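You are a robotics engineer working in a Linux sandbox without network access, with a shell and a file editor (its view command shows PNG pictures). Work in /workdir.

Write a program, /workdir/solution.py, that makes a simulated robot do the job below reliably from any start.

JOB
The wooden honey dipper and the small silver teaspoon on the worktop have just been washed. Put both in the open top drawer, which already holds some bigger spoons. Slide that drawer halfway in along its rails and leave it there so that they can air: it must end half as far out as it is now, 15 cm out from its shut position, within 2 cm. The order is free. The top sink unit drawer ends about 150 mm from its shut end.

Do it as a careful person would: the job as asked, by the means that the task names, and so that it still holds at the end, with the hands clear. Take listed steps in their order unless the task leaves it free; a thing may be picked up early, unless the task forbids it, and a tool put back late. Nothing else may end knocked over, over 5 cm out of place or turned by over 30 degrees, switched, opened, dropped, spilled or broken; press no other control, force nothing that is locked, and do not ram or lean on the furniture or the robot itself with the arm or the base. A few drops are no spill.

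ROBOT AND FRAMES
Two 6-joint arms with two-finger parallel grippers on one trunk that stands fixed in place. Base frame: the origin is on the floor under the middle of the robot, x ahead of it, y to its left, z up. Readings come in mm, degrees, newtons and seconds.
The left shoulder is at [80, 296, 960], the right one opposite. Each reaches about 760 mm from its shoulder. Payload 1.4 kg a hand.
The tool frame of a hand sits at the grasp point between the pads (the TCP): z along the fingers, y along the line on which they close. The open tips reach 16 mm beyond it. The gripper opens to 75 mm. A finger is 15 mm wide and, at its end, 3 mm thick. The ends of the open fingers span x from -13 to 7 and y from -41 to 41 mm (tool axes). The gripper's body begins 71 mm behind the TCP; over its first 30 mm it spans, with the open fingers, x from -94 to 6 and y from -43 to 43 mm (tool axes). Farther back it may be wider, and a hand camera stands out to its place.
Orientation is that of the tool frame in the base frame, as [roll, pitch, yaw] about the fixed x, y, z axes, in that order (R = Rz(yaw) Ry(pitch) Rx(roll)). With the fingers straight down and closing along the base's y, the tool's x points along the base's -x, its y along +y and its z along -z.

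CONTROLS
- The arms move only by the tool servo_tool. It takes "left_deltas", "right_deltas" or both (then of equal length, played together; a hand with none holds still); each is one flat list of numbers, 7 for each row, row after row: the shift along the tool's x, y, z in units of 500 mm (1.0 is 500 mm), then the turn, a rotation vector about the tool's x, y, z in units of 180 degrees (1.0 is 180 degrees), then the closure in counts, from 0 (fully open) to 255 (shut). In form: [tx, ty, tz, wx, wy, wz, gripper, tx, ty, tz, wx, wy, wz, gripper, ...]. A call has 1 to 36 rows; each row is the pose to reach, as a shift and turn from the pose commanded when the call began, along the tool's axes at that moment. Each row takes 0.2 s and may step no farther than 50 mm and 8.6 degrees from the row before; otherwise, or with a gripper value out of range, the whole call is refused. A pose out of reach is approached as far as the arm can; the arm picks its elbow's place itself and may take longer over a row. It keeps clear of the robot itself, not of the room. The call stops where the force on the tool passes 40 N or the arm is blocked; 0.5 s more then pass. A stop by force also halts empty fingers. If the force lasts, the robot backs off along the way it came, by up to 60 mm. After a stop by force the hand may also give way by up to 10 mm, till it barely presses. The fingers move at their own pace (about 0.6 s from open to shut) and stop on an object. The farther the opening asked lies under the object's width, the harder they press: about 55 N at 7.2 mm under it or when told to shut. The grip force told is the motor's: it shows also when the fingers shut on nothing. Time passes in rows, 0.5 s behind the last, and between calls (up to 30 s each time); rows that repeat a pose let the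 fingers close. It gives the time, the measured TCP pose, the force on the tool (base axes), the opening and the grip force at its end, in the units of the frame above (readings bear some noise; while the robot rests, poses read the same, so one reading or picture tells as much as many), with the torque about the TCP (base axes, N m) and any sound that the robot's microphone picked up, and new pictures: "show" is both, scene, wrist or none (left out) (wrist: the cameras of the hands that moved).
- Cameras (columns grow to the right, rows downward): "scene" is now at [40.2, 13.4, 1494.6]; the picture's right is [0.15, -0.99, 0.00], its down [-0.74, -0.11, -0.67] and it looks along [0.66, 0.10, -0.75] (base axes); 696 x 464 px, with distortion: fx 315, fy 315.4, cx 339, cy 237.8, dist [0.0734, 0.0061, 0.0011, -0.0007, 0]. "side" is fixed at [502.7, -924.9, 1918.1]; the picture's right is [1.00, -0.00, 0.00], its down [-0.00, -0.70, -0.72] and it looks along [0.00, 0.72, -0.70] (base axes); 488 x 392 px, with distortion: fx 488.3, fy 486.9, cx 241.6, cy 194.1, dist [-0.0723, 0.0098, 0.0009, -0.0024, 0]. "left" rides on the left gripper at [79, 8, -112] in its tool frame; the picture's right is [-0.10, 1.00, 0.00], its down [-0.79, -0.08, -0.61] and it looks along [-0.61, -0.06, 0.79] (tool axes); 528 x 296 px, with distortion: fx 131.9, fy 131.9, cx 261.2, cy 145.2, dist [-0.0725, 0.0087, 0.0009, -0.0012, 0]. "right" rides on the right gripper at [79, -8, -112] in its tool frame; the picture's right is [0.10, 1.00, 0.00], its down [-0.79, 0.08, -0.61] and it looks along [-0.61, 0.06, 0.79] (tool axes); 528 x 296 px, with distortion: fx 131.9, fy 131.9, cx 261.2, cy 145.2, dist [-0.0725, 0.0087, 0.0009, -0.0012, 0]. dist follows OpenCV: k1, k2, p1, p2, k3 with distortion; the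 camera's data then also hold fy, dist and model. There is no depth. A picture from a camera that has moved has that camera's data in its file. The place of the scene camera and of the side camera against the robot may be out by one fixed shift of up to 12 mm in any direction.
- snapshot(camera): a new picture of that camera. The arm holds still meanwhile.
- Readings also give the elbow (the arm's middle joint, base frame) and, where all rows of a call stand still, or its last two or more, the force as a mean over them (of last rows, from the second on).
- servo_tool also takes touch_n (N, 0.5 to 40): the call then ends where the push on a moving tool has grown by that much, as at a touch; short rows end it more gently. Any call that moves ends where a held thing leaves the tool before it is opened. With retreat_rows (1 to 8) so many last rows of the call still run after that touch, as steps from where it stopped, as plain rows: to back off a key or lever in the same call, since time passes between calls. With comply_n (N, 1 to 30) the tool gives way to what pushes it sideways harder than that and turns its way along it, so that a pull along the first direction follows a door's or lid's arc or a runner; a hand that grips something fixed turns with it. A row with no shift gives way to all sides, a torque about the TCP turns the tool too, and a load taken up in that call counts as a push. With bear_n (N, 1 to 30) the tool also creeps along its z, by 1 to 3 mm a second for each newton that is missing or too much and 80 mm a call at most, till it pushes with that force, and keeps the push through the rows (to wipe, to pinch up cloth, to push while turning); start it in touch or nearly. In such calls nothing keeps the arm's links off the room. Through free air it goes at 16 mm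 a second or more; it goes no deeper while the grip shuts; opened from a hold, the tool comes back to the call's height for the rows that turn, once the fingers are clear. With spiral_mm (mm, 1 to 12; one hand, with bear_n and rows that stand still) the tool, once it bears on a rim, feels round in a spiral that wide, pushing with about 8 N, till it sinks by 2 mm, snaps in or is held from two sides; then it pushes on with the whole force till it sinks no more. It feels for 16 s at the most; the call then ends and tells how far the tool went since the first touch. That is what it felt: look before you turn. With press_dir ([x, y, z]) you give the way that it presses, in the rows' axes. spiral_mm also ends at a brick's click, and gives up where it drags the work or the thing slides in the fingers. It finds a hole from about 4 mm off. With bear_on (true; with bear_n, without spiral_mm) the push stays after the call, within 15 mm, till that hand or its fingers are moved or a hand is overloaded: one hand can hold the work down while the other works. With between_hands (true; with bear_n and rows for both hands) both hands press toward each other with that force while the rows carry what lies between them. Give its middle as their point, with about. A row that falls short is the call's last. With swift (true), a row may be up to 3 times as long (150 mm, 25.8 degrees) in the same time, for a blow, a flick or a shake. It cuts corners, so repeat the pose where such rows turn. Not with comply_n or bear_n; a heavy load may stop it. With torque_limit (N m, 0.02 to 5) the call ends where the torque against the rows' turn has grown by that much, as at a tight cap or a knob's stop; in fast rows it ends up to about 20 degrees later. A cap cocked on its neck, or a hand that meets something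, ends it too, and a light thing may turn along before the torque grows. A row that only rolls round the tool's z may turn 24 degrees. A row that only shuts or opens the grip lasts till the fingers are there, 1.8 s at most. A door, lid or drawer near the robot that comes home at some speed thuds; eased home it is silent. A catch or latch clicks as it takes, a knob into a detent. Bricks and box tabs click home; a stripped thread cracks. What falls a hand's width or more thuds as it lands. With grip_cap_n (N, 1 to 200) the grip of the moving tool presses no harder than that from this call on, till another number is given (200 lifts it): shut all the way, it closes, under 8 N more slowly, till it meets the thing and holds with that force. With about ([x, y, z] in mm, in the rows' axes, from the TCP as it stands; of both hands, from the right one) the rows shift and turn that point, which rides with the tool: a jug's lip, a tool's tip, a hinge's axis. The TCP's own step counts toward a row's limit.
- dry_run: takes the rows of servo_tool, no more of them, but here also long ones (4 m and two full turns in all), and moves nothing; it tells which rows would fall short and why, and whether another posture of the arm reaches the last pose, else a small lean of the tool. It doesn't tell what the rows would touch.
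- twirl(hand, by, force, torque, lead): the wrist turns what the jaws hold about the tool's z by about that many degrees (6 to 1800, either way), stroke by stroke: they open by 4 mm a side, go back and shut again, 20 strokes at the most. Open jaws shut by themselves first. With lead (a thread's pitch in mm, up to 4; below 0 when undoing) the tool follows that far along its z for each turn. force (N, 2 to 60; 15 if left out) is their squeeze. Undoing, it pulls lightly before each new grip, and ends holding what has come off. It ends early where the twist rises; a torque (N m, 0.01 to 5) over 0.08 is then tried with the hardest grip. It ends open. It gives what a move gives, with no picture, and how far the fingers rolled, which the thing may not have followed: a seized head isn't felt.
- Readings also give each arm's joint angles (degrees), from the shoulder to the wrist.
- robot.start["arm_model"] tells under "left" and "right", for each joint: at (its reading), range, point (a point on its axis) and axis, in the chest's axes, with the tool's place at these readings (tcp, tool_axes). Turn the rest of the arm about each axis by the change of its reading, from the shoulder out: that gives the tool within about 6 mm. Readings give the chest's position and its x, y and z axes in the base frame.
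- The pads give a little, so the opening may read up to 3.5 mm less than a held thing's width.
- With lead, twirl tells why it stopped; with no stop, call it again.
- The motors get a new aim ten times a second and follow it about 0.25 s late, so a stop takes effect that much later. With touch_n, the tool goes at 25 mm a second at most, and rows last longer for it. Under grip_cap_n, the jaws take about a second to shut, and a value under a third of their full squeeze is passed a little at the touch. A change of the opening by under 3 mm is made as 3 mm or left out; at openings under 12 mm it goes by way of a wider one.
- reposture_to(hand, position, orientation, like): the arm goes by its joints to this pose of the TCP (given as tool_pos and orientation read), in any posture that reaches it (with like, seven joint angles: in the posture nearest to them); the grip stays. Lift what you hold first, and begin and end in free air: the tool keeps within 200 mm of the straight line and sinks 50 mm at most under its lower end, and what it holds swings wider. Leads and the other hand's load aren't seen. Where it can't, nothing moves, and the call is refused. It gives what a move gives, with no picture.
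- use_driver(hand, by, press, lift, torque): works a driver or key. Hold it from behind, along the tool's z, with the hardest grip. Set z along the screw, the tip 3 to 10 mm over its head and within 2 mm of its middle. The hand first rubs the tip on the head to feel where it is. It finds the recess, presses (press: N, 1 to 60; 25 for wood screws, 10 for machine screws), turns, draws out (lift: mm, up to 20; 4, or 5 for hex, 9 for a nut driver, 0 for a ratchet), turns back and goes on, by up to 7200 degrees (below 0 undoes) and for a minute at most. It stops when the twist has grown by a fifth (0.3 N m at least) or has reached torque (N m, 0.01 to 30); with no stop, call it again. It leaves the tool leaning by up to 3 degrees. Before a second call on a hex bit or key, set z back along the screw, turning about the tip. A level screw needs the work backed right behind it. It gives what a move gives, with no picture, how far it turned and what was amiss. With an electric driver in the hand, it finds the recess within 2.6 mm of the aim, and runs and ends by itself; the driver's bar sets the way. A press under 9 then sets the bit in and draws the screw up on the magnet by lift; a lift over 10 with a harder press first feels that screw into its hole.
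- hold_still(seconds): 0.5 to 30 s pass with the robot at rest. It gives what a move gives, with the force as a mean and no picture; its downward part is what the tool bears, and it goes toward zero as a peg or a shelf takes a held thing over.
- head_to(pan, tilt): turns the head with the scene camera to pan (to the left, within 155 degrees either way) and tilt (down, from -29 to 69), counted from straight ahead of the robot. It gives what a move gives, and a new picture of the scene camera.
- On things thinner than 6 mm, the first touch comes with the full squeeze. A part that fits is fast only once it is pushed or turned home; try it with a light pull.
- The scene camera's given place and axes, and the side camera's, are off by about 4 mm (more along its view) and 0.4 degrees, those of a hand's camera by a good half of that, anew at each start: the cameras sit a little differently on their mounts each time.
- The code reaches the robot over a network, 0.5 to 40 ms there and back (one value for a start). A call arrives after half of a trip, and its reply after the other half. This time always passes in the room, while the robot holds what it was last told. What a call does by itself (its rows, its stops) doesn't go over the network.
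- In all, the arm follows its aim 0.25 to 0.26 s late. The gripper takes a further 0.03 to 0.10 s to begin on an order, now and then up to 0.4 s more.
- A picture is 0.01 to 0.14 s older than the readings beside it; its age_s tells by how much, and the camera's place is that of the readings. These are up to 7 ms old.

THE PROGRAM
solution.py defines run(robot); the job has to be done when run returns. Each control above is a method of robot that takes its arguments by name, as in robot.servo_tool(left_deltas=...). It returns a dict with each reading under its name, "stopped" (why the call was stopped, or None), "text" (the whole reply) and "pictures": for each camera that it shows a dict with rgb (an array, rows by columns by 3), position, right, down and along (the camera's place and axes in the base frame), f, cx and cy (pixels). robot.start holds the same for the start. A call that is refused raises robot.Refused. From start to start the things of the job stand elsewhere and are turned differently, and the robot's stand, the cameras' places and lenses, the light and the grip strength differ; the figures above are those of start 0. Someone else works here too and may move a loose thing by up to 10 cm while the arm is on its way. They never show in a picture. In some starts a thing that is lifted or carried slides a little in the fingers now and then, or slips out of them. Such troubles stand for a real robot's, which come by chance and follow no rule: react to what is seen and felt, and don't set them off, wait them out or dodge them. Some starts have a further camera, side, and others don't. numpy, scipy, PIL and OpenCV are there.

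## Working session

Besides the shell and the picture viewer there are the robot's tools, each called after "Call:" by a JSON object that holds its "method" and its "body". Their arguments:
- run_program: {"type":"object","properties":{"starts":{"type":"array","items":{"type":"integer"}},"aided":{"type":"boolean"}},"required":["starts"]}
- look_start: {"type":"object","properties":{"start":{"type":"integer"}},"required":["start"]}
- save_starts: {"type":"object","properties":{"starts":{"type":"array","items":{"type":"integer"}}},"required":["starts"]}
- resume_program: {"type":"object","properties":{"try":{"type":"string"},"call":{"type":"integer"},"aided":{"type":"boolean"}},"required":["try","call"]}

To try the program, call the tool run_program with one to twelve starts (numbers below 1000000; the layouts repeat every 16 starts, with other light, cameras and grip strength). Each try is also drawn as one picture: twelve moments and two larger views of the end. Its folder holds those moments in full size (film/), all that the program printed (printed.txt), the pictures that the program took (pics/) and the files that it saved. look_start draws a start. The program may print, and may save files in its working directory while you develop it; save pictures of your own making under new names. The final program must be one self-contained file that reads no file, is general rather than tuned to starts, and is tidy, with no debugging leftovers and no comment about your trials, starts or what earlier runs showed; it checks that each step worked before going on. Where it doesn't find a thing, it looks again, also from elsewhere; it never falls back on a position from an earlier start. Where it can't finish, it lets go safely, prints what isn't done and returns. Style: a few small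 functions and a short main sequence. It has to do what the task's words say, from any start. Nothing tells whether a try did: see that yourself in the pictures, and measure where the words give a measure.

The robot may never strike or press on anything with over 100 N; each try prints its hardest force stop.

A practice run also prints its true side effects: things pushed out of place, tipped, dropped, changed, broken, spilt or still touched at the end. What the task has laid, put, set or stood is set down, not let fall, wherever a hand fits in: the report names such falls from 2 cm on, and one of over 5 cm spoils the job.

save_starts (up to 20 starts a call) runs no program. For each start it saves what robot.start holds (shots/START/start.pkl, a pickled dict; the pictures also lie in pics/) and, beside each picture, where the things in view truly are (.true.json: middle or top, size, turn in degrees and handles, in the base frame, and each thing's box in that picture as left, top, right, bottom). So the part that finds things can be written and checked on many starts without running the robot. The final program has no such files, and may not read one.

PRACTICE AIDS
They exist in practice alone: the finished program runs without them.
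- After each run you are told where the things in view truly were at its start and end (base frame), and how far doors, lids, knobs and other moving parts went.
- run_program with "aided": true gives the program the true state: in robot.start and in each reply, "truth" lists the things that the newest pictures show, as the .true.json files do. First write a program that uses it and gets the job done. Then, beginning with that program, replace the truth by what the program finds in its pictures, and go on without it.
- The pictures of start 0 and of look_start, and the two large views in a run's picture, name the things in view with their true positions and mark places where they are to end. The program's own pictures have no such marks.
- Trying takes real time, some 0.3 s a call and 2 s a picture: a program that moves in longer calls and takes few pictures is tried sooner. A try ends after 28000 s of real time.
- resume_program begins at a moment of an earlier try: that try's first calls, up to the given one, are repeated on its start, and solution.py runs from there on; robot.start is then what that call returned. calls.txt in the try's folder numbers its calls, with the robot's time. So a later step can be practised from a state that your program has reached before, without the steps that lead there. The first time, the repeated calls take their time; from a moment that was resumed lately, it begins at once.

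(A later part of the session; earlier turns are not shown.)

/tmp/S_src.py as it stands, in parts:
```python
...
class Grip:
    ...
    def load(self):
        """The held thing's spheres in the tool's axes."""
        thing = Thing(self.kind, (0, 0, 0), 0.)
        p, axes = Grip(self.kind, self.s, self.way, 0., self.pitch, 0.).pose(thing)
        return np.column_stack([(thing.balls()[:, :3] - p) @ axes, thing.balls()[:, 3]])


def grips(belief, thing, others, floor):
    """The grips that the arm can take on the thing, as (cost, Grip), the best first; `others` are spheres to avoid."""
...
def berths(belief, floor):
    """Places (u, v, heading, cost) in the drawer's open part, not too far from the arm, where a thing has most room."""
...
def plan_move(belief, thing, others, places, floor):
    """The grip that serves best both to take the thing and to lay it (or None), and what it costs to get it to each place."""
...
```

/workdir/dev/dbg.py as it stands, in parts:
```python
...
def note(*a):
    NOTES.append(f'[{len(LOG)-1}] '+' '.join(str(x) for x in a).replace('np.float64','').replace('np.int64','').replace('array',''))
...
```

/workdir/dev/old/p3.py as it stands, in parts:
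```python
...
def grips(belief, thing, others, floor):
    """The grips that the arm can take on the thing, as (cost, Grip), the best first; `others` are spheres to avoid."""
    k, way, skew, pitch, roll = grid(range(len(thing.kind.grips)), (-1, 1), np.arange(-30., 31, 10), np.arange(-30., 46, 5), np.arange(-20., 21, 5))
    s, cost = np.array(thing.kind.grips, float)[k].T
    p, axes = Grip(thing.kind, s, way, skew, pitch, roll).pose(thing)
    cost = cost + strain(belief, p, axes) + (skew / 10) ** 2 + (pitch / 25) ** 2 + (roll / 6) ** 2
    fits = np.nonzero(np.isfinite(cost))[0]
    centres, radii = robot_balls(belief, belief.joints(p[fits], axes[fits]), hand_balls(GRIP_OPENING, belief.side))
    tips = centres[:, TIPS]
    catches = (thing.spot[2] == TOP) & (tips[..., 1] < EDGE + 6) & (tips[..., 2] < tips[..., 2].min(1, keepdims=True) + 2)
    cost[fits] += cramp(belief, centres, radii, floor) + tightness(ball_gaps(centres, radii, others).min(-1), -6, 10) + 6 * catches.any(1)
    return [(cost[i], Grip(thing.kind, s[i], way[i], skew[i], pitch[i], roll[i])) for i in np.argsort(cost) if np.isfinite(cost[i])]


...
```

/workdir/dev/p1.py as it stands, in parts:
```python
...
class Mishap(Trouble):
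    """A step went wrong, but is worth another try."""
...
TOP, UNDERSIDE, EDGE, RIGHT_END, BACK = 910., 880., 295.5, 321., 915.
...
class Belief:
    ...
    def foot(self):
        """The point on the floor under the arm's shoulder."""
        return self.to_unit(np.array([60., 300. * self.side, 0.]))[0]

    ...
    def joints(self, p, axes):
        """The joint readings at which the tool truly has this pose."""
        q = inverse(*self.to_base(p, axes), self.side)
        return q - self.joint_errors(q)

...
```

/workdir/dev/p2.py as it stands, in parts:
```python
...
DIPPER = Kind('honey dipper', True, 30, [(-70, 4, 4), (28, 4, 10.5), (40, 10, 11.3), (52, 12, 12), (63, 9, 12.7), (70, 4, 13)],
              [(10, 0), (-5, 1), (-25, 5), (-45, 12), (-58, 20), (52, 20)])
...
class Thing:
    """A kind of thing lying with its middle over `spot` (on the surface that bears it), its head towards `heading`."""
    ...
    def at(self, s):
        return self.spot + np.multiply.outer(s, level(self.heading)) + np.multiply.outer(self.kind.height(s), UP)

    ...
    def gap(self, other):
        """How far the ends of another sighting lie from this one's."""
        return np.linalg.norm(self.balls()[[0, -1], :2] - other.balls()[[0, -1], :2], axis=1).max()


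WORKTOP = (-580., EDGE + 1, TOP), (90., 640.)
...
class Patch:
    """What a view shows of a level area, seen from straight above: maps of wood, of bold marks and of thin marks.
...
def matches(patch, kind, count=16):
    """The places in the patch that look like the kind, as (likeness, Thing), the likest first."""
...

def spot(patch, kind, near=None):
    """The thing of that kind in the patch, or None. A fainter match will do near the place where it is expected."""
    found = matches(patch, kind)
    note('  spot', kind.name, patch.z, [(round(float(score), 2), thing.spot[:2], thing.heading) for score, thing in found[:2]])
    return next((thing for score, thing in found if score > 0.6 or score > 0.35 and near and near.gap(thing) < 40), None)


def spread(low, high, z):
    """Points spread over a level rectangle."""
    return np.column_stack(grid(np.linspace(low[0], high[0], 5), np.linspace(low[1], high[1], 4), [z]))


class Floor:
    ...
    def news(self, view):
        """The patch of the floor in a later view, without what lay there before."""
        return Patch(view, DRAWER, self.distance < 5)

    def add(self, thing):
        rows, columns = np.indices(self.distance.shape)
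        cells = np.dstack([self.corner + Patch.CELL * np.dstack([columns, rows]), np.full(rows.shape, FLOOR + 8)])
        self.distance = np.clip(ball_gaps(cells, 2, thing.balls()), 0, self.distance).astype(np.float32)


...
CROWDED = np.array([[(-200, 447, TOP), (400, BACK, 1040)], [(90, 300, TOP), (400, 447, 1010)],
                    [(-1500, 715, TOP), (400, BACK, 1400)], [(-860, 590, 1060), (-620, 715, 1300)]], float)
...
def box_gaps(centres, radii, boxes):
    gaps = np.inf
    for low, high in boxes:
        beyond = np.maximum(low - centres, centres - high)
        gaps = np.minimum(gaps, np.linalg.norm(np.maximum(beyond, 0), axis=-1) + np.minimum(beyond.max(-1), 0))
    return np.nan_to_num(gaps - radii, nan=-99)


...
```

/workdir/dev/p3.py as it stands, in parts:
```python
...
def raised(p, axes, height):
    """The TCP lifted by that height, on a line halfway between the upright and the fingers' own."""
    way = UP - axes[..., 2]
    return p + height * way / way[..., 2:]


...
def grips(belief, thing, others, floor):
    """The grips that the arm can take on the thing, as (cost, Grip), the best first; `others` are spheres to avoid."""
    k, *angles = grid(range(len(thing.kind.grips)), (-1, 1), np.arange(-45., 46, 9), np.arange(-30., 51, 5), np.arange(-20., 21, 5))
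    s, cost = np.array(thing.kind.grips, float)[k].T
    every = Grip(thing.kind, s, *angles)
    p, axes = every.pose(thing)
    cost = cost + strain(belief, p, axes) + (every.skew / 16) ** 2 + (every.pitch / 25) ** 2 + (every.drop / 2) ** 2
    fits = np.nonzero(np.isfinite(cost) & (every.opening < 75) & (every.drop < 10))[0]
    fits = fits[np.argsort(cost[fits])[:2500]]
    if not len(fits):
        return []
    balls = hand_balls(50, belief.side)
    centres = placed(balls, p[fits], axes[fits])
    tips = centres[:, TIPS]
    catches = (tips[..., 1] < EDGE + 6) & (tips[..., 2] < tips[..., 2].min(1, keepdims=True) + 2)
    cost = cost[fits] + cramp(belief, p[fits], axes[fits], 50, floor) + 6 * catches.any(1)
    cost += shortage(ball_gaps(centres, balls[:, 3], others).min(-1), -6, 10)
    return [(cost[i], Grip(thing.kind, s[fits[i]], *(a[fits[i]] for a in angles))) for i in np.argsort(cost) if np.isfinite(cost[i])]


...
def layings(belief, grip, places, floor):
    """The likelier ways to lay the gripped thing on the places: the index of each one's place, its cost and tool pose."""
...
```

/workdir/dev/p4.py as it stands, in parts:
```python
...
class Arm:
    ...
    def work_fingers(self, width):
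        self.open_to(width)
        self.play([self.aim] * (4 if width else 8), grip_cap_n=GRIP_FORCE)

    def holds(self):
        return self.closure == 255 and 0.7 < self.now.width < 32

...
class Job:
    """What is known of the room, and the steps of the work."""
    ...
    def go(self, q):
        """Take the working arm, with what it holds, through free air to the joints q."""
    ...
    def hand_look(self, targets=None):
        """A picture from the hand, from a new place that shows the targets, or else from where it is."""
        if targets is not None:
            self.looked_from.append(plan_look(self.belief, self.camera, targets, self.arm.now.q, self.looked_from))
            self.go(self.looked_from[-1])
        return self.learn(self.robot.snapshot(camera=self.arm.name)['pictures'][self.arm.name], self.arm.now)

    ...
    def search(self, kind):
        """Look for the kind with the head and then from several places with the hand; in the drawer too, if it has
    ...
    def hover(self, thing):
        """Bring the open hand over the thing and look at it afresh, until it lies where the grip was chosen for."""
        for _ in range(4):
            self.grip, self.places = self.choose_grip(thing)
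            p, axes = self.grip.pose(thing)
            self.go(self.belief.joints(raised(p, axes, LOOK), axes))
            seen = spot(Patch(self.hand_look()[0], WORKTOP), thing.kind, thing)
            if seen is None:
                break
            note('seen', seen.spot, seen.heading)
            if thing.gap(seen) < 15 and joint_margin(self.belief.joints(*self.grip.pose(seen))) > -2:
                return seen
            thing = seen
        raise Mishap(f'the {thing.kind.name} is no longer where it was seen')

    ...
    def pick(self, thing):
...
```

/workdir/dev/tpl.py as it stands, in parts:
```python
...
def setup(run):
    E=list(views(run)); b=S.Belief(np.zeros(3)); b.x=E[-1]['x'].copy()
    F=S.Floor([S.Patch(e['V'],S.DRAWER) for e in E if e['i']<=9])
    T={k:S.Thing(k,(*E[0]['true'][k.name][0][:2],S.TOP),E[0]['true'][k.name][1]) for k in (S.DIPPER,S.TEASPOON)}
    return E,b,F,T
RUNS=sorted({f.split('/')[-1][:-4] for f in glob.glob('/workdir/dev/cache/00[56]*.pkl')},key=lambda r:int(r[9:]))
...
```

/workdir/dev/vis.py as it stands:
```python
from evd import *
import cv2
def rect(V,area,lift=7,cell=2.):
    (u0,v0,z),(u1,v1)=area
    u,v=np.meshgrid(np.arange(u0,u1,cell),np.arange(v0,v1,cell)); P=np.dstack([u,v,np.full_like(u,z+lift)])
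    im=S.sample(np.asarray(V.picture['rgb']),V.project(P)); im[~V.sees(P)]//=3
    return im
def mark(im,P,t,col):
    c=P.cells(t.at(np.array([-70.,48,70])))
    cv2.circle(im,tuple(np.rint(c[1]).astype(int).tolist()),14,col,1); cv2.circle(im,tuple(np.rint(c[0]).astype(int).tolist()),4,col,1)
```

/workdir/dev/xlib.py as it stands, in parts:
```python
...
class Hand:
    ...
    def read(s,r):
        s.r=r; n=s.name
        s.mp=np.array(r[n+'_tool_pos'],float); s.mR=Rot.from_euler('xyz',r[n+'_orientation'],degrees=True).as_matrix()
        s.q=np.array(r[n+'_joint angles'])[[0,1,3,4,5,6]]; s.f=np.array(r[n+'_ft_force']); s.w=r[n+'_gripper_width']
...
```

Call:
{"method": "run_program", "body": {"starts": [16,19,20,24,26,27,28,29,30,31], "aided": true}}

```text
start 16: the program ran to its end; ended at 136 s after 62 calls; force stops 0; side effects: none; picture: runs/010_start16/film.png
truly, at the start (base frame, mm): honey dipper middle [616.0, 77.0, 922.0], turned 139.0 degrees; top sink unit drawer inside top [756.0, -62.0, 768.0], turned -45.0 degrees; teaspoon middle [511.0, 252.0, 917.0], turned 95.0 degrees; top sink unit drawer middle [709.0, -109.0, 787.0], slid to 300.0 (shut 0.0, open 475.0); spoon middle [537.0, 0.0, 776.0], turned 48.0 degrees; spoon middle [587.0, -35.0, 776.0], turned 43.0 degrees
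truly, at the end (base frame, mm): honey dipper middle [748.0, 15.0, 779.0], turned -179.0 degrees; teaspoon middle [647.0, 66.0, 775.0], turned -137.0 degrees; top sink unit drawer middle [814.0, -4.0, 787.0], slid to 151.5 (shut 0.0, open 475.0); tap spout middle [566.0, 778.0, 1182.0], turned to 0.0 degrees (shut 0.0, open 60.0); washing-up liquid middle [839.0, 542.0, 1019.0], turned -45.0 degrees; cap of the washing-up liquid middle [839.0, 542.0, 1126.0], turned -45.0 degrees; tap lever middle [663.0, 791.0, 982.0], turned to 0.0 degrees (shut 0.0, open 40.0); spray bottle trigger middle [870.0, 455.0, 1135.0], turned to -0.0 degrees (shut 0.0, open 20.0); spray bottle middle [896.0, 430.0, 1045.0], turned -45.0 degrees
truly, parts that move: top sink unit drawer slides from 0 (shut) to 475 (open) mm: 300 at the start, 151.5 to 300 on the way, 151.5 at the end; second sink unit drawer slides from 0 (shut) to 475 (open) mm: 0 at the start, 0 to 0 on the way, 0 at the end; spray bottle trigger turns from 0 (shut) to 20 (open) degrees: -0 at the start, -0 to -0 on the way, -0 at the end; tap spout turns from 0 (shut) to 60 (open) degrees: 0 at the start, 0 to 0 on the way, 0 at the end; tap lever turns from 0 (shut) to 40 (open) degrees: 0 at the start, 0 to 0 on the way, 0 at the end
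The drawer stands 151 mm out.

start 19: the program ran to its end; ended at 132 s after 65 calls; force stops 0; side effects: none; picture: runs/010_start19/film.png
truly, at the start (base frame, mm): honey dipper middle [576.0, 225.0, 922.0], turned -20.0 degrees; top sink unit drawer inside top [686.0, 9.0, 768.0], turned -45.0 degrees; teaspoon middle [460.0, 305.0, 917.0], turned 28.0 degrees; top sink unit drawer middle [639.0, -38.0, 787.0], slid to 300.0 (shut 0.0, open 475.0); spoon middle [467.0, 71.0, 776.0], turned 48.0 degrees; spoon middle [516.0, 35.0, 776.0], turned 43.0 degrees; bar spoon middle [721.0, -99.0, 771.0], turned 44.0 degrees
truly, at the end (base frame, mm): honey dipper middle [674.0, 83.0, 779.0], turned -2.0 degrees; top sink unit drawer inside top [791.0, 114.0, 768.0], turned -45.0 degrees; teaspoon middle [662.0, 21.0, 775.0], turned -15.0 degrees; top sink unit drawer middle [744.0, 67.0, 787.0], slid to 150.7 (shut 0.0, open 475.0); washing-up liquid middle [754.0, 686.0, 1019.0], turned -45.0 degrees; tap spout middle [495.0, 849.0, 1182.0], turned to 0.0 degrees (shut 0.0, open 60.0); spray bottle trigger middle [785.0, 598.0, 1135.0], turned to -0.0 degrees (shut 0.0, open 20.0); cap of the washing-up liquid middle [754.0, 686.0, 1126.0], turned -45.0 degrees; spray bottle middle [811.0, 572.0, 1045.0], turned -45.0 degrees; tap lever middle [592.0, 862.0, 982.0], turned to 0.0 degrees (shut 0.0, open 40.0); spoon middle [572.0, 176.0, 776.0], turned 48.0 degrees
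truly, parts that move: top sink unit drawer slides from 0 (shut) to 475 (open) mm: 300 at the start, 150.7 to 300 on the way, 150.7 at the end; second sink unit drawer slides from 0 (shut) to 475 (open) mm: 0 at the start, 0 to 0 on the way, 0 at the end; third sink unit drawer slides from 0 (shut) to 475 (open) mm: 0 at the start, 0 to 0 on the way, 0 at the end; tap spout turns from 0 (shut) to 60 (open) degrees: 0 at the start, 0 to 0 on the way, 0 at the end; spray bottle trigger turns from 0 (shut) to 20 (open) degrees: -0 at the start, -0 to -0 on the way, -0 at the end; tap lever turns from 0 (shut) to 40 (open) degrees: 0 at the start, 0 to 0 on the way, 0 at the end
The drawer stands 151 mm out.

start 20: the program ran to its end; ended at 135 s after 63 calls; force stops 0; side effects: none; picture: runs/010_start20/film.png
truly, at the start (base frame, mm): honey dipper middle [590.0, 159.0, 922.0], turned 79.0 degrees; top sink unit drawer inside top [686.0, 9.0, 768.0], turned -45.0 degrees; teaspoon middle [530.0, 330.0, 917.0], turned 85.0 degrees; top sink unit drawer middle [639.0, -38.0, 787.0], slid to 300.0 (shut 0.0, open 475.0); spoon middle [467.0, 71.0, 776.0], turned 48.0 degrees; spoon middle [516.0, 35.0, 776.0], turned 43.0 degrees; bar spoon middle [721.0, -99.0, 771.0], turned 44.0 degrees
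truly, at the end (base frame, mm): honey dipper middle [725.0, 43.0, 778.0], turned 175.0 degrees; teaspoon middle [648.0, 88.0, 775.0], turned 29.0 degrees; top sink unit drawer middle [743.0, 66.0, 787.0], slid to 152.5 (shut 0.0, open 475.0); tap spout middle [495.0, 849.0, 1182.0], turned to 0.0 degrees (shut 0.0, open 60.0); tap lever middle [592.0, 862.0, 982.0], turned to 0.0 degrees (shut 0.0, open 40.0); washing-up liquid middle [825.0, 614.0, 1019.0], turned -45.0 degrees; spray bottle trigger middle [855.0, 528.0, 1135.0], turned to -0.0 degrees (shut 0.0, open 20.0); spoon middle [571.0, 175.0, 776.0], turned 48.0 degrees
truly, parts that move: top sink unit drawer slides from 0 (shut) to 475 (open) mm: 300 at the start, 152.5 to 300 on the way, 152.5 at the end; second sink unit drawer slides from 0 (shut) to 475 (open) mm: 0 at the start, 0 to 0 on the way, 0 at the end; third sink unit drawer slides from 0 (shut) to 475 (open) mm: 0 at the start, 0 to 0 on the way, 0 at the end; spray bottle trigger turns from 0 (shut) to 20 (open) degrees: -0 at the start, -0 to -0 on the way, -0 at the end; tap spout turns from 0 (shut) to 60 (open) degrees: 0 at the start, 0 to 0 on the way, 0 at the end; tap lever turns from 0 (shut) to 40 (open) degrees: 0 at the start, 0 to 0 on the way, 0 at the end
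The drawer stands 152 mm out.

start 24: the program ran to its end; ended at 139 s after 61 calls; force stops 0; side effects: none; picture: runs/010_start24/film.png
truly, at the start (base frame, mm): honey dipper middle [194.0, 552.0, 922.0], turned -154.0 degrees; top sink unit drawer inside top [479.0, 491.0, 768.0], turned 0.0 degrees; teaspoon middle [94.0, 687.0, 917.0], turned 162.0 degrees; top sink unit drawer middle [479.0, 425.0, 787.0], slid to 300.0 (shut 0.0, open 475.0); spoon middle [340.0, 390.0, 776.0], turned 88.0 degrees; spoon middle [280.0, 380.0, 776.0], turned 93.0 degrees; bar spoon middle [580.0, 440.0, 771.0], turned 89.0 degrees; used mug middle [620.0, 568.0, 957.0], turned 90.0 degrees; measuring cup middle [670.0, 620.0, 793.0], turned 95.0 degrees
truly, at the end (base frame, mm): honey dipper middle [419.0, 520.0, 779.0], turned -121.0 degrees; teaspoon middle [521.0, 499.0, 775.0], turned -95.0 degrees; top sink unit drawer middle [479.0, 575.0, 787.0], slid to 149.9 (shut 0.0, open 475.0); tap spout middle [-250.0, 950.0, 1182.0], turned to 0.0 degrees (shut 0.0, open 60.0)
truly, parts that move: top sink unit drawer slides from 0 (shut) to 475 (open) mm: 300 at the start, 149.9 to 300 on the way, 149.9 at the end; tap spout turns from 0 (shut) to 60 (open) degrees: 0 at the start, 0 to 0 on the way, 0 at the end; second sink unit drawer slides from 0 (shut) to 475 (open) mm: 0 at the start, 0 to 0 on the way, 0 at the end; spray bottle trigger turns from 0 (shut) to 20 (open) degrees: -0 at the start, -0 to -0 on the way, -0 at the end; tap lever turns from 0 (shut) to 40 (open) degrees: 0 at the start, 0 to 0 on the way, 0 at the end
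The drawer stands 150 mm out.

start 26: the program ran to its end; ended at 120 s after 61 calls; force stops 0; side effects: none; picture: runs/010_start26/film.png
truly, at the start (base frame, mm): honey dipper middle [633.0, 243.0, 922.0], turned -144.0 degrees; top sink unit drawer inside top [686.0, 9.0, 768.0], turned -45.0 degrees; teaspoon middle [539.0, 273.0, 917.0], turned 40.0 degrees; top sink unit drawer middle [639.0, -38.0, 787.0], slid to 300.0 (shut 0.0, open 475.0); spoon middle [467.0, 71.0, 776.0], turned 48.0 degrees; spoon middle [516.0, 35.0, 776.0], turned 43.0 degrees; bar spoon middle [721.0, -99.0, 771.0], turned 44.0 degrees
truly, at the end (base frame, mm): honey dipper middle [687.0, 21.0, 779.0], turned 167.0 degrees; top sink unit drawer inside top [791.0, 114.0, 768.0], turned -45.0 degrees; teaspoon middle [668.0, 69.0, 775.0], turned -3.0 degrees; top sink unit drawer middle [744.0, 67.0, 787.0], slid to 151.0 (shut 0.0, open 475.0); washing-up liquid middle [768.0, 612.0, 1019.0], turned -45.0 degrees; spray bottle middle [824.0, 500.0, 1045.0], turned -45.0 degrees
truly, parts that move: top sink unit drawer slides from 0 (shut) to 475 (open) mm: 300 at the start, 151 to 300 on the way, 151 at the end; spray bottle trigger turns from 0 (shut) to 20 (open) degrees: -0 at the start, -0 to -0 on the way, -0 at the end; second sink unit drawer slides from 0 (shut) to 475 (open) mm: 0 at the start, 0 to 0 on the way, 0 at the end; tap lever turns from 0 (shut) to 40 (open) degrees: 0 at the start, 0 to 0 on the way, 0 at the end
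The drawer stands 151 mm out.

start 27: the program ran to its end; ended at 177 s after 79 calls; force stops 0; side effects: none; picture: runs/010_start27/film.png
truly, at the start (base frame, mm): honey dipper middle [241.0, 533.0, 922.0], turned 62.0 degrees; top sink unit drawer inside top [479.0, 491.0, 768.0], turned 0.0 degrees; teaspoon middle [126.0, 632.0, 917.0], turned 106.0 degrees; top sink unit drawer middle [479.0, 425.0, 787.0], slid to 300.0 (shut 0.0, open 475.0); spoon middle [280.0, 380.0, 776.0], turned 93.0 degrees; spoon middle [340.0, 390.0, 776.0], turned 88.0 degrees; spray bottle middle [195.0, 978.0, 1045.0], turned 0.0 degrees
truly, at the end (base frame, mm): honey dipper middle [427.0, 490.0, 775.0], turned -48.0 degrees; teaspoon middle [511.0, 521.0, 775.0], turned 86.0 degrees; top sink unit drawer middle [479.0, 573.0, 787.0], slid to 151.4 (shut 0.0, open 475.0); tap spout middle [-250.0, 950.0, 1182.0], turned to 0.0 degrees (shut 0.0, open 60.0)
truly, parts that move: top sink unit drawer slides from 0 (shut) to 475 (open) mm: 300 at the start, 151.4 to 300 on the way, 151.4 at the end; spray bottle trigger turns from 0 (shut) to 20 (open) degrees: -0 at the start, -0 to -0 on the way, -0 at the end; tap spout turns from 0 (shut) to 60 (open) degrees: 0 at the start, 0 to 0 on the way, 0 at the end; second sink unit drawer slides from 0 (shut) to 475 (open) mm: 0 at the start, 0 to 0 on the way, 0 at the end
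The drawer stands 151 mm out.

start 28: the program ran to its end; ended at 123 s after 60 calls; force stops 0; side effects: none; picture: runs/010_start28/film.png
truly, at the start (base frame, mm): honey dipper middle [545.0, 250.0, 922.0], turned -147.0 degrees; top sink unit drawer inside top [686.0, 9.0, 768.0], turned -45.0 degrees; teaspoon middle [607.0, 342.0, 917.0], turned 143.0 degrees; top sink unit drawer middle [639.0, -38.0, 787.0], slid to 300.0 (shut 0.0, open 475.0); spoon middle [467.0, 71.0, 776.0], turned 48.0 degrees; spoon middle [516.0, 35.0, 776.0], turned 43.0 degrees; bar spoon middle [721.0, -99.0, 771.0], turned 44.0 degrees
truly, at the end (base frame, mm): honey dipper middle [647.0, 42.0, 779.0], turned 164.0 degrees; top sink unit drawer inside top [791.0, 115.0, 768.0], turned -45.0 degrees; teaspoon middle [693.0, 81.0, 775.0], turned 164.0 degrees; top sink unit drawer middle [744.0, 68.0, 787.0], slid to 150.4 (shut 0.0, open 475.0); washing-up liquid middle [764.0, 608.0, 1019.0], turned -45.0 degrees; cap of the washing-up liquid middle [764.0, 608.0, 1126.0], turned -45.0 degrees; tap spout middle [495.0, 849.0, 1182.0], turned to 0.0 degrees (shut 0.0, open 60.0); spray bottle trigger middle [794.0, 521.0, 1135.0], turned to -0.0 degrees (shut 0.0, open 20.0); tap lever middle [592.0, 862.0, 982.0], turned to 0.0 degrees (shut 0.0, open 40.0); spray bottle middle [820.0, 495.0, 1045.0], turned -45.0 degrees
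truly, parts that move: top sink unit drawer slides from 0 (shut) to 475 (open) mm: 300 at the start, 150.4 to 300 on the way, 150.4 at the end; spray bottle trigger turns from 0 (shut) to 20 (open) degrees: -0 at the start, -0 to -0 on the way, -0 at the end; second sink unit drawer slides from 0 (shut) to 475 (open) mm: 0 at the start, 0 to 0 on the way, 0 at the end; third sink unit drawer slides from 0 (shut) to 475 (open) mm: 0 at the start, 0 to 0 on the way, 0 at the end; tap spout turns from 0 (shut) to 60 (open) degrees: 0 at the start, 0 to 0 on the way, 0 at the end; tap lever turns from 0 (shut) to 40 (open) degrees: 0 at the start, 0 to 0 on the way, 0 at the end
The drawer stands 150 mm out.

start 29: the program ran to its end; ended at 141 s after 64 calls; force stops 0; side effects: none; picture: runs/010_start29/film.png
truly, at the start (base frame, mm): honey dipper middle [350.0, 562.0, 922.0], turned -122.0 degrees; top sink unit drawer inside top [479.0, 491.0, 768.0], turned 0.0 degrees; teaspoon middle [69.0, 593.0, 917.0], turned 64.0 degrees; top sink unit drawer middle [479.0, 425.0, 787.0], slid to 300.0 (shut 0.0, open 475.0); spoon middle [280.0, 380.0, 776.0], turned 93.0 degrees; spoon middle [340.0, 390.0, 776.0], turned 88.0 degrees
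truly, at the end (base frame, mm): honey dipper middle [431.0, 540.0, 779.0], turned -136.0 degrees; top sink unit drawer inside top [479.0, 641.0, 768.0], turned 0.0 degrees; teaspoon middle [516.0, 505.0, 775.0], turned 72.0 degrees; top sink unit drawer middle [479.0, 574.0, 787.0], slid to 150.2 (shut 0.0, open 475.0); tap spout middle [-250.0, 950.0, 1182.0], turned to 0.0 degrees (shut 0.0, open 60.0)
truly, parts that move: top sink unit drawer slides from 0 (shut) to 475 (open) mm: 300 at the start, 150.2 to 300 on the way, 150.2 at the end; tap spout turns from 0 (shut) to 60 (open) degrees: 0 at the start, 0 to 0 on the way, 0 at the end; second sink unit drawer slides from 0 (shut) to 475 (open) mm: 0 at the start, 0 to 0 on the way, 0 at the end
The drawer stands 150 mm out.

start 30: the program ran to its end; ended at 147 s after 72 calls; force stops 0; side effects: none; picture: runs/010_start30/film.png
truly, at the start (base frame, mm): honey dipper middle [554.0, 230.0, 922.0], turned -17.0 degrees; top sink unit drawer inside top [686.0, 9.0, 768.0], turned -45.0 degrees; teaspoon middle [558.0, 414.0, 917.0], turned 136.0 degrees; top sink unit drawer middle [639.0, -38.0, 787.0], slid to 300.0 (shut 0.0, open 475.0); spoon middle [467.0, 71.0, 776.0], turned 48.0 degrees; spoon middle [516.0, 35.0, 776.0], turned 43.0 degrees; bar spoon middle [721.0, -99.0, 771.0], turned 44.0 degrees
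truly, at the end (base frame, mm): honey dipper middle [687.0, 81.0, 774.0], turned -18.0 degrees; top sink unit drawer inside top [790.0, 113.0, 768.0], turned -45.0 degrees; teaspoon middle [627.0, 48.0, 775.0], turned 140.0 degrees; top sink unit drawer middle [743.0, 66.0, 787.0], slid to 152.1 (shut 0.0, open 475.0); washing-up liquid middle [757.0, 683.0, 1019.0], turned -45.0 degrees; spray bottle trigger middle [788.0, 595.0, 1135.0], turned to -0.0 degrees (shut 0.0, open 20.0); cap of the washing-up liquid middle [757.0, 683.0, 1126.0], turned -45.0 degrees; spray bottle middle [814.0, 570.0, 1045.0], turned -45.0 degrees; spoon middle [571.0, 175.0, 776.0], turned 48.0 degrees
truly, parts that move: top sink unit drawer slides from 0 (shut) to 475 (open) mm: 300 at the start, 152.1 to 300 on the way, 152.1 at the end; second sink unit drawer slides from 0 (shut) to 475 (open) mm: 0 at the start, 0 to 0 on the way, 0 at the end; third sink unit drawer slides from 0 (shut) to 475 (open) mm: 0 at the start, 0 to 0 on the way, 0 at the end; spray bottle trigger turns from 0 (shut) to 20 (open) degrees: -0 at the start, -0 to -0 on the way, -0 at the end; tap spout turns from 0 (shut) to 60 (open) degrees: 0 at the start, 0 to 0 on the way, 0 at the end
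The drawer stands 151 mm out.

start 31: the program ran to its end; ended at 160 s after 77 calls; force stops 0; side effects: none; picture: runs/010_start31/film.png
truly, at the start (base frame, mm): honey dipper middle [548.0, 226.0, 922.0], turned -97.0 degrees; top sink unit drawer inside top [686.0, 9.0, 768.0], turned -45.0 degrees; teaspoon middle [604.0, 379.0, 917.0], turned 88.0 degrees; top sink unit drawer middle [639.0, -38.0, 787.0], slid to 300.0 (shut 0.0, open 475.0); spoon middle [467.0, 71.0, 776.0], turned 48.0 degrees; spoon middle [516.0, 35.0, 776.0], turned 43.0 degrees; bar spoon middle [721.0, -99.0, 771.0], turned 44.0 degrees
truly, at the end (base frame, mm): honey dipper middle [630.0, 55.0, 779.0], turned -108.0 degrees; teaspoon middle [680.0, 13.0, 775.0], turned -100.0 degrees; top sink unit drawer middle [744.0, 67.0, 787.0], slid to 151.3 (shut 0.0, open 475.0); washing-up liquid middle [772.0, 668.0, 1019.0], turned -45.0 degrees; cap of the washing-up liquid middle [772.0, 668.0, 1126.0], turned -45.0 degrees; spray bottle trigger middle [803.0, 580.0, 1135.0], turned to -0.0 degrees (shut 0.0, open 20.0); spray bottle middle [829.0, 554.0, 1045.0], turned -45.0 degrees
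truly, parts that move: top sink unit drawer slides from 0 (shut) to 475 (open) mm: 300 at the start, 151.3 to 300 on the way, 151.3 at the end; second sink unit drawer slides from 0 (shut) to 475 (open) mm: 0 at the start, 0 to 0 on the way, 0 at the end; spray bottle trigger turns from 0 (shut) to 20 (open) degrees: -0 at the start, -0 to -0 on the way, -0 at the end; tap spout turns from 0 (shut) to 60 (open) degrees: 0 at the start, 0 to 0 on the way, 0 at the end; tap lever turns from 0 (shut) to 40 (open) degrees: 0 at the start, 0 to 0 on the way, 0 at the end
The drawer stands 151 mm out.
```

```bash
cd /workdir; python3 dev/sum.py '010_*' | grep -v push
```

```text
010_start16: hW1.11 tW0.95
  [11] hon (-196,308,184) c18 s10 k18 p35 r-5 hW1.11 >(-196,308,183) z2/-11 w6.5 w6.5 lay c13 (-60,210,225) w6.5 z2/-4 w6.5 hD0.91
  [28] tea (-396,358,140) c15 s-5 k0 p-10 r-5 tW0.83 >(-396,356,141) z-2/-11 w5.7 w5.7 lay c14 (-168,170,270) w5.7 z1/-5 w5.7 tD0.23 hW0.05 tW0.36
010_start19: hW1.16 tW0.90 fit0.49
  [11] hon (-229,384,25) c5 s10 k9 p35 r0 hW1.20 >(-244,387,25) z1/-14 w6.2 w6.2 lay c3 (-72,210,45) w6.2 z8/-2 w6.2 hD1.12
  [29] tea (-370,358,75) c3 s-5 k0 p30 r0 tW0.69 >(-385,366,75)
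  [32] tea (-385,366,75) c3 s-5 k0 p30 r0 tW0.76 >(-385,366,74) z-1/-12 w5.1 w5.1 lay c2 (-36,150,30) w5.1 z-0/-5 w5.1 tD0.45 hW0.04 tW0.37
010_start20: hW1.06 tW1.12
  [11] hon (-174,349,124) c13 s10 k36 p40 r5 hW1.16 >(-178,348,126) z-2/-11 w6.5 w6.5 lay c4 (0,210,225) w6.5 z3/-3 w6.5 hD1.16
  [29] tea (-337,426,129) c3 s-5 k0 p-10 r10 tW0.72 >(-338,426,131) z-2/-10 w5.3 w5.3 lay c1 (-84,190,75) w5.3 z-0/-6 w5.3 tD0.79 hW0.03 tW0.39
010_start24: hW1.20 tW0.83
  [11] hon (-285,368,207) c1 s10 k0 p5 r0 hW1.23 >(-284,371,207) z4/-16 w6.7 w6.7 lay c1 (-60,190,240) w6.5 z4/-5 w6.5 hD1.15
  [29] tea (-382,502,162) c1 s-5 k0 p0 r5 tW0.71 >(-385,509,162) z7/-15 w5.5 w5.5 lay c0 (48,170,270) w5.3 z1/-5 w5.5 tD0.77 hW0.00 tW0.43
010_start26: hW1.17 tW1.14
  [11] hon (-203,437,261) c8 s10 k-18 p40 r0 hW1.21 >(-202,439,262) z2/-10 w6.5 w6.5 lay c4 (0,170,210) w6.5 z5/-5 w6.5 hD1.22
  [28] tea (-290,392,87) c2 s-5 k0 p30 r0 tW0.94 >(-293,390,84) z1/-12 w5.4 w5.4 lay c1 (-60,190,45) w5.4 z2/-4 w5.4 tD0.60 hW0.00 tW0.49
010_start27: hW1.09 tW1.02
  [11] hon (-236,353,62) c0 s10 k0 p5 r0 hW1.09 >(-175,387,52)
  [13] hon (-175,387,52) c4 s-5 k9 p35 r0 hW1.18 >(-172,387,51) z2/-13 w6.6 !![24] (row 7 the held thing left the tool hW1.13
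  [28] hon (-193,358,59) c2 s10 k0 p25 r0 hW1.22 >(-189,362,59) z2/-12 w6.3 w6.3 lay c1 (-48,150,315) w6.3 z7/-3 w6.3 hD1.04
  [46] tea (-353,450,108) c0 s-5 k0 p5 r0 tW1.02 >(-353,454,107) z4/-17 w5.6 w5.6 lay c0 (36,190,90) w5.6 z2/-3 w5.6 tD0.51 hW0.02 tW0.45
010_start28: hW1.11 tW1.01
  [11] hon (-271,381,259) c6 s10 k0 p25 r0 hW1.23 >(-270,379,259) z1/-10 w6.3 w6.3 lay c5 (-48,150,210) w6.3 z7/-4 w6.3 hD0.94
  [28] tea (-292,490,189) c4 s-5 k0 p40 r0 tW0.97 >(-295,485,188) z-3/-9 w5.5 w5.2 lay c1 (-48,210,210) w5.2 z3/-2 w5.2 tD0.70 hW0.01 tW0.41
010_start29: hW1.16 tW1.03
  [11] hon (-128,382,239) c2 s10 k0 p30 r0 hW1.20 >(-126,382,239) z-0/-12 w6.4 w6.4 lay c1 (-48,210,225) w6.4 z0/-4 w6.4 hD1.17
  [30] tea (-410,410,65) c0 s-5 k0 p0 r0 tW1.03 >(-410,414,65) z3/-14 w5.8 w5.4 lay c0 (36,170,75) w5.4 z-1/-7 w5.4 tD0.53 hW0.00 tW0.41
010_start30: hW1.11 tW0.91
  [11] hon (-248,371,28) c6 s10 k0 p30 r0 hW0.81 >(-181,351,188)
  [13] hon (-181,351,188) c6 s10 k0 p30 r0 hW1.20 >(-170,350,6)
  [15] hon (-170,350,6) c6 s10 k0 p35 r0 hW1.23 >(-169,352,6) z-3/-10 w6.5 w6.0 lay c4 (-48,210,30) w6.0 z9/-6 w6.0 hD1.08
  [34] tea (-376,504,181) c3 s-5 k9 p30 r0 tW0.60 >(-360,504,182)
  [37] tea (-360,504,182) c3 s-5 k9 p30 r0 tW0.64 >(-359,504,182) z-3/-12 w1.9 w1.9 lay c1 (-48,150,210) w1.9 z0/-5 w1.9 tD0.47 hW0.00 tW0.33
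010_start31: hW1.06 tW1.02
  [11] hon (-251,365,308) c13 s10 k18 p-25 r-5 hW1.19 >(-251,364,308) z-4/-12 w6.4 w6.4 lay c9 (-72,150,300) w6.4 z-0/-5 w6.4 hD1.08
  [29] tea (-319,514,133) c8 s-5 k-27 p40 r-5 fit0.0 tW0.75 >(-320,508,130) z-1/-12 w0.0 !![39] the teaspoon is not in the hand tW0.98
  [44] tea (-392,482,130) c3 s-5 k-9 p-20 r5 tW0.91 >(-396,481,128) z-3/-10 w5.4 w5.4 lay c2 (-12,150,300) w5.2 z-2/-7 w5.2 tD0.37 hW0.00 tW0.47
```

```bash
cd /workdir && grep -hE "spot teaspoon 910" runs/0{09,10}_*/notes.txt | sed 's/[]\[(),]/ /g' | awk '$5<0.6{print $5,$6,$7,$8}' | sort -r | head -12; cd dev; cat > /tmp/w.py <<'E'
from tpl import *
E,b,F,T=setup(RUNS[1]); pl=S.berths(b,F); foot=b.foot()
print(foot)
for kind in (S.DIPPER,):
  for d in (640,660,680,700):
    a=np.radians(30); c=foot[:2]+d*np.array([np.cos(a),np.sin(a)]); row=[]
    for h in range(30,390,30):
        t=S.Thing(kind,(*c,S.TOP),h); G=S.grips(b,t,(),F)
        g,tot=S.plan_move(b,t,(),pl,F)
        row.append(f"{h%360}:"+('--' if not G else f"{G[0][0]:.0f}/"+('--' if g is None else f"{tot.min():.0f}s{g.s:.0f}")))
    print(kind.name,d,c.round(),' '.join(row),flush=True)
E
time PYTHONPATH=.:$PYTHONPATH python3 /tmp/w.py
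```

```text
0.49 -62.3 465.4 186.75
0.47 -134.2 553.2 264.0
0.45 -134.6 557.8 262.0
0.43 -116.5 507.2 188.0
0.42 -108.9 543.3 233.5
0.41 -96.4 508.5 260.0
0.41 -39.9 541.7 232.75
0.4 -120.9 540.3 233.5
0.39 -36.4 541.9 235.25
0.39 -22.7 539.8 226.5
0.39 -14.4 507. 189.25
0.37 -121.2 509.9 188.0
[-745.    74.7    0. ]
honey dipper 640 [-191.  395.] 30:5/13s-5 60:6/11s-5 90:9/14s-5 120:33/39s-5 150:13/19s10 180:6/12s10 210:4/9s10 240:4/10s10 270:8/14s10 300:32/39s10 330:15/21s-5 0:7/15s-5
honey dipper 660 [-173.  405.] 30:9/15s-25 60:10/14s-25 90:16/20s-25 120:56/67s-45 150:23/28s10 180:10/16s10 210:11/17s10 240:8/13s10 270:13/19s10 300:64/75s-45 330:23/30s-5 0:13/19s-25
honey dipper 680 [-156.  415.] 30:16/20s-25 60:13/17s-25 90:26/30s-25 120:-- 150:37/43s10 180:20/26s10 210:17/23s10 240:18/24s10 270:29/35s10 300:-- 330:38/43s-25 0:21/26s-25
honey dipper 700 [-139.  425.] 30:23/28s-45 60:21/26s-45 90:44/48s-45 120:-- 150:-- 180:38/42s52 210:31/36s52 240:27/31s52 270:-- 300:-- 330:60/65s-45 0:32/36s-25
real	0m43.386s
user	0m42.320s
sys	0m1.219s
```

```bash
cd /workdir/dev && python3 - <<'E'
s=open('p2.py').read()
old=s[s.index("def spot("):s.index("def spread(")]
new='''def spot(patch, kind, near=None):
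    """The thing of that kind in the patch, or None. A fainter match will do near the place where it is expected; a
    clearer one is needed where the rack's wires may be."""
    found = matches(patch, kind)
    note('  spot', kind.name, patch.z, [(round(float(score), 2), thing.spot[:2], thing.heading) for score, thing in found[:2]])
    for score, thing in found:
        crowded = box_gaps(thing.at(0.), 0, CROWDED) < 0
        if score > (0.35 if near and near.gap(thing) < 40 else 0.72 if crowded else 0.6):
            return thing


'''
s=s.replace(old,new); open('p2.py','w').write(s)
s=open('p3.py').read()
s=s.replace("np.arange(-45., 46, 9)","np.arange(-54., 55, 9)").replace("(every.opening < 75)","(every.opening < 90)")
s=s.replace("catches = (tips[..., 1] < EDGE + 6)","catches = (thing.spot[2] == TOP) & (tips[..., 1] < EDGE + 6)")
open('p3.py','w').write(s)
s=open('p4.py').read()
s=s.replace("seen = spot(Patch(self.hand_look()[0], WORKTOP), thing.kind, thing)","view = self.hand_look()[0]\n            seen = spot(Patch(view, WORKTOP) if thing.spot[2] == TOP else self.floor.news(view), thing.kind, thing)")
open('p4.py','w').write(s)
E
cat > mkx.sh <<'E'
# build with an experiment patch appended before the dev wrapper
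cd /workdir; cat dev/p1.py dev/p2.py dev/p3.py dev/p4.py $1 dev/dbg.py > solution.py
E
cat > x_drop.py <<'E'

_lay = Job.lay
DROPPED = set()
def lay(self):
    kind = self.grip.kind
    if kind in DROPPED: return _lay(self)
    DROPPED.add(kind)
    k, cost, p, axes = layings(self.belief, self.grip, self.places, self.floor)
    i = cost.argmin()
    self.go(self.belief.joints(raised(p[i], axes[i], 110), axes[i]))
    self.arm.work_fingers(40)
    raise Mishap('dropped on purpose')
Job.lay = lay
def stow(self, kind):
    thing = self.things.pop(kind, None)
    if not self.arm.holds():
        thing = thing or self.search(kind)
        if thing.spot[2] == TOP or kind is DIPPER:
            self.pick(thing)
    self.things[kind] = self.lay() if self.arm.holds() else thing
    self.floor.add(self.things[kind])
Job.stow = stow
E
sh mkx.sh dev/x_drop.py
```

```text
(no output)
```

Call:
{"method": "run_program", "body": {"starts": [8,3], "aided": true}}

```text
start 8: the program ran to its end; ended at 195 s after 81 calls; force stops 0; side effects: none; picture: runs/011_start8/film.png
truly, at the start (base frame, mm): honey dipper middle [194.0, 552.0, 922.0], turned -154.0 degrees; top sink unit drawer inside top [479.0, 491.0, 768.0], turned 0.0 degrees; teaspoon middle [94.0, 687.0, 917.0], turned 162.0 degrees; top sink unit drawer middle [479.0, 425.0, 787.0], slid to 300.0 (shut 0.0, open 475.0); spoon middle [340.0, 390.0, 776.0], turned 88.0 degrees; spoon middle [280.0, 380.0, 776.0], turned 93.0 degrees; bar spoon middle [580.0, 440.0, 771.0], turned 89.0 degrees; used mug middle [620.0, 568.0, 957.0], turned 90.0 degrees; measuring cup middle [670.0, 620.0, 793.0], turned 95.0 degrees
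truly, at the end (base frame, mm): honey dipper middle [429.0, 487.0, 774.0], turned 139.0 degrees; teaspoon middle [525.0, 503.0, 775.0], turned -91.0 degrees; top sink unit drawer middle [479.0, 574.0, 787.0], slid to 150.6 (shut 0.0, open 475.0); tap spout middle [-250.0, 950.0, 1182.0], turned to 0.0 degrees (shut 0.0, open 60.0)
truly, parts that move: top sink unit drawer slides from 0 (shut) to 475 (open) mm: 300 at the start, 150.6 to 300 on the way, 150.6 at the end; tap spout turns from 0 (shut) to 60 (open) degrees: 0 at the start, 0 to 0 on the way, 0 at the end; second sink unit drawer slides from 0 (shut) to 475 (open) mm: 0 at the start, 0 to 0 on the way, 0 at the end; spray bottle trigger turns from 0 (shut) to 20 (open) degrees: -0 at the start, -0 to -0 on the way, -0 at the end; tap lever turns from 0 (shut) to 40 (open) degrees: 0 at the start, 0 to 0 on the way, 0 at the end
The drawer stands 151 mm out.

start 3: the program ran to its end; ended at 158 s after 73 calls; force stops 0; side effects: none; picture: runs/011_start3/film.png
truly, at the start (base frame, mm): honey dipper middle [576.0, 225.0, 922.0], turned -20.0 degrees; top sink unit drawer inside top [686.0, 9.0, 768.0], turned -45.0 degrees; teaspoon middle [460.0, 305.0, 917.0], turned 28.0 degrees; top sink unit drawer middle [639.0, -38.0, 787.0], slid to 300.0 (shut 0.0, open 475.0); spoon middle [467.0, 71.0, 776.0], turned 48.0 degrees; spoon middle [516.0, 35.0, 776.0], turned 43.0 degrees; bar spoon middle [721.0, -99.0, 771.0], turned 44.0 degrees
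truly, at the end (base frame, mm): honey dipper middle [641.0, 40.0, 776.0], turned -10.0 degrees; teaspoon middle [644.0, 95.0, 775.0], turned 1.0 degrees; top sink unit drawer middle [744.0, 67.0, 787.0], slid to 150.6 (shut 0.0, open 475.0); tap spout middle [495.0, 849.0, 1182.0], turned to 0.0 degrees (shut 0.0, open 60.0); plug middle [412.0, 1034.0, 926.0], turned -45.0 degrees; tap lever middle [592.0, 862.0, 982.0], turned to 0.0 degrees (shut 0.0, open 40.0); measuring jug middle [161.0, 1109.0, 982.0], turned -15.0 degrees
truly, parts that move: top sink unit drawer slides from 0 (shut) to 475 (open) mm: 300 at the start, 150.6 to 300 on the way, 150.6 at the end; second sink unit drawer slides from 0 (shut) to 475 (open) mm: 0 at the start, 0 to 0 on the way, 0 at the end; tap spout turns from 0 (shut) to 60 (open) degrees: 0 at the start, 0 to 0 on the way, 0 at the end; tap lever turns from 0 (shut) to 40 (open) degrees: 0 at the start, 0 to 0 on the way, 0 at the end
The drawer stands 151 mm out.
```

```bash
cd /workdir && python3 dev/sum.py '011_*'
```

```text
011_start3: hW1.16 tW1.08
  [11] hon (-229,383,25) c6 s10 k0 p40 r0 hW1.11 >(-225,384,25) z-1/-12 w6.3 w6.3 !![23] dropped on purpose hW0.06 hD1.16
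  [26] hon (-94,178,61) c7 s10 k-18 p25 r0 hD1.28 >(-93,175,61) z0/-12 w6.5 w6.5 lay c4 (-48,150,30) w6.5 z2/-5 w6.5 hD0.95
  [44] tea (-367,360,74) c2 s-5 k0 p30 r0 tW0.78 >(-369,364,75) z2/-14 w5.2 w5.2 !![57] dropped on purpose tW0.29 tD0.76 hW0.06 tW0.23
  push 101 143 149 149
011_start8: hW1.24 tW0.77
  [11] hon (-285,370,207) c1 s10 k0 p5 r0 hW1.20 >(-223,360,218)
  [13] hon (-223,360,218) c2 s10 k-9 p10 r0 hW1.27 >(-222,359,218) z3/-15 w6.4 w6.2 !![25] dropped on purpose hW0.08 hD1.20
  [28] hon (-42,200,241) c2 s10 k0 p15 r0 hD1.30 >(-39,200,240) z0/-10 w6.4 w6.2 lay c1 (-48,150,135) w6.2 z0/-5 w6.2 hD1.19
  [47] tea (-381,502,163) c1 s-5 k0 p0 r5 fit0.49 tW0.73 >(-385,510,162) z8/-15 w5.9 w5.9 !![59] dropped on purpose tW0.37 tD0.49 tW0.10 tD0.47 tW0.35 tD0.12 tW0.03 tD0.67 hW0.00 tW0.36
  push 98 146 149 149
```

```bash
cd /workdir && sed -i 's/axes\[i\], 110)/axes[i], 220)/' dev/x_drop.py && sh dev/mkx.sh dev/x_drop.py; tail -5 runs/011_start3/calls.txt | cut -c1-200; python3 - <<'E'
import pickle
L=pickle.load(open('/workdir/runs/011_start3/log.pkl','rb'))
print(L[57][2]['text'][:900])
E
```

```text
69 149.6 s servo_tool
70 150.6 s head_to
71 152.8 s servo_tool
72 157.2 s servo_tool
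73 158.3 s head_to
t: 121.6
left_tool_pos: [535.6, -22.2, 899.9]
left_orientation: [-175.1, 31.8, -179.9]
left_ft_force: [-6.9, 5.3, -1.9]
left_mean force: [-6.52, 5.65, -2.01]
left_ft_torque: [-0.02, -0.03, -0.04]
left_gripper_width: 40.1
left_finger_force: 0.1
left_joint angles: [35.9, 55.5, 0.0, 43.9, 51.3, 103.9, 31.0]
left_elbow: [251.9, 161.0, 1109.0]
right_tool_pos: [168.8, -492.7, 1037.4]
right_orientation: [-179.8, 9.8, 120.2]
right_ft_force: [-0.5, -0.7, 1.1]
right_mean force: [0.68, -0.48, 0.25]
right_ft_torque: [0.0, 0.02, -0.02]
right_gripper_width: 75.1
right_finger_force: 0.2
right_joint angles: [-60.3, -9.0, 0.0, 98.9, 80.3, 90.1, -0.6]
right_elbow: [49.0, -281.0, 1220.8]
left joints allow a turn about the tool's z of: [150.0, -80.0]
chest position: [-0.0, 0.0, 959.9]
chest axes: [[1.0, 0.0, 0.0], [0.0, 1.0, 0.0], [0.0, 0.0, 1.0]]
head pan, tilt: [6.0, 47.8]
heard: thud
```

Call:
{"method": "run_program", "body": {"starts": [11], "aided": true}}

```text
start 11: the program ran to its end; ended at 131 s after 56 calls; force stops 0; side effects: teaspoon was dropped, not set down; picture: runs/012_start11/film.png
truly, at the start (base frame, mm): honey dipper middle [241.0, 533.0, 922.0], turned 62.0 degrees; top sink unit drawer inside top [479.0, 491.0, 768.0], turned 0.0 degrees; teaspoon middle [126.0, 632.0, 917.0], turned 106.0 degrees; top sink unit drawer middle [479.0, 425.0, 787.0], slid to 300.0 (shut 0.0, open 475.0); spoon middle [280.0, 380.0, 776.0], turned 93.0 degrees; spoon middle [340.0, 390.0, 776.0], turned 88.0 degrees; spray bottle middle [195.0, 978.0, 1045.0], turned 0.0 degrees
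truly, at the end (base frame, mm): honey dipper middle [512.0, 497.0, 779.0], turned 74.0 degrees; top sink unit drawer inside top [479.0, 638.0, 768.0], turned 0.0 degrees; teaspoon middle [400.0, 514.0, 775.0], turned 90.0 degrees; top sink unit drawer middle [479.0, 572.0, 787.0], slid to 152.8 (shut 0.0, open 475.0); tap spout middle [-250.0, 950.0, 1182.0], turned to 0.0 degrees (shut 0.0, open 60.0)
truly, parts that move: top sink unit drawer slides from 0 (shut) to 475 (open) mm: 300 at the start, 152.8 to 300 on the way, 152.8 at the end; spray bottle trigger turns from 0 (shut) to 20 (open) degrees: -0 at the start, -0 to -0 on the way, -0 at the end; tap spout turns from 0 (shut) to 60 (open) degrees: 0 at the start, 0 to 0 on the way, 0 at the end; second sink unit drawer slides from 0 (shut) to 475 (open) mm: 0 at the start, 0 to 0 on the way, 0 at the end
The drawer stands 153 mm out.
```

```bash
cd /workdir && python3 dev/sum.py '012_*'
```

```text
012_start11: hW1.08 tW1.02
  [11] hon (-236,353,63) c1 s10 k0 p5 r0 hW1.17 >(-234,356,63) z3/-14 w6.3 w6.3 !![21] a pose is out of the reach of the left arm lay c0 (36,170,75) w6.3 z2/-5 w6.3 hD1.01
  [29] tea (-354,452,106) c0 s-5 k0 p5 r0 tW1.07 >(-351,454,107) z5/-17 w5.7 w5.7 !![42] dropped on purpose tW0.47 tD0.89 hW0.07 tW0.48
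  push 107 147 147
```

```bash
cd /workdir && sed -i 's/if thing.spot\[2\] == TOP or kind is DIPPER:/if True:/' dev/x_drop.py && sh dev/mkx.sh dev/x_drop.py
```

```text
(no output)
```

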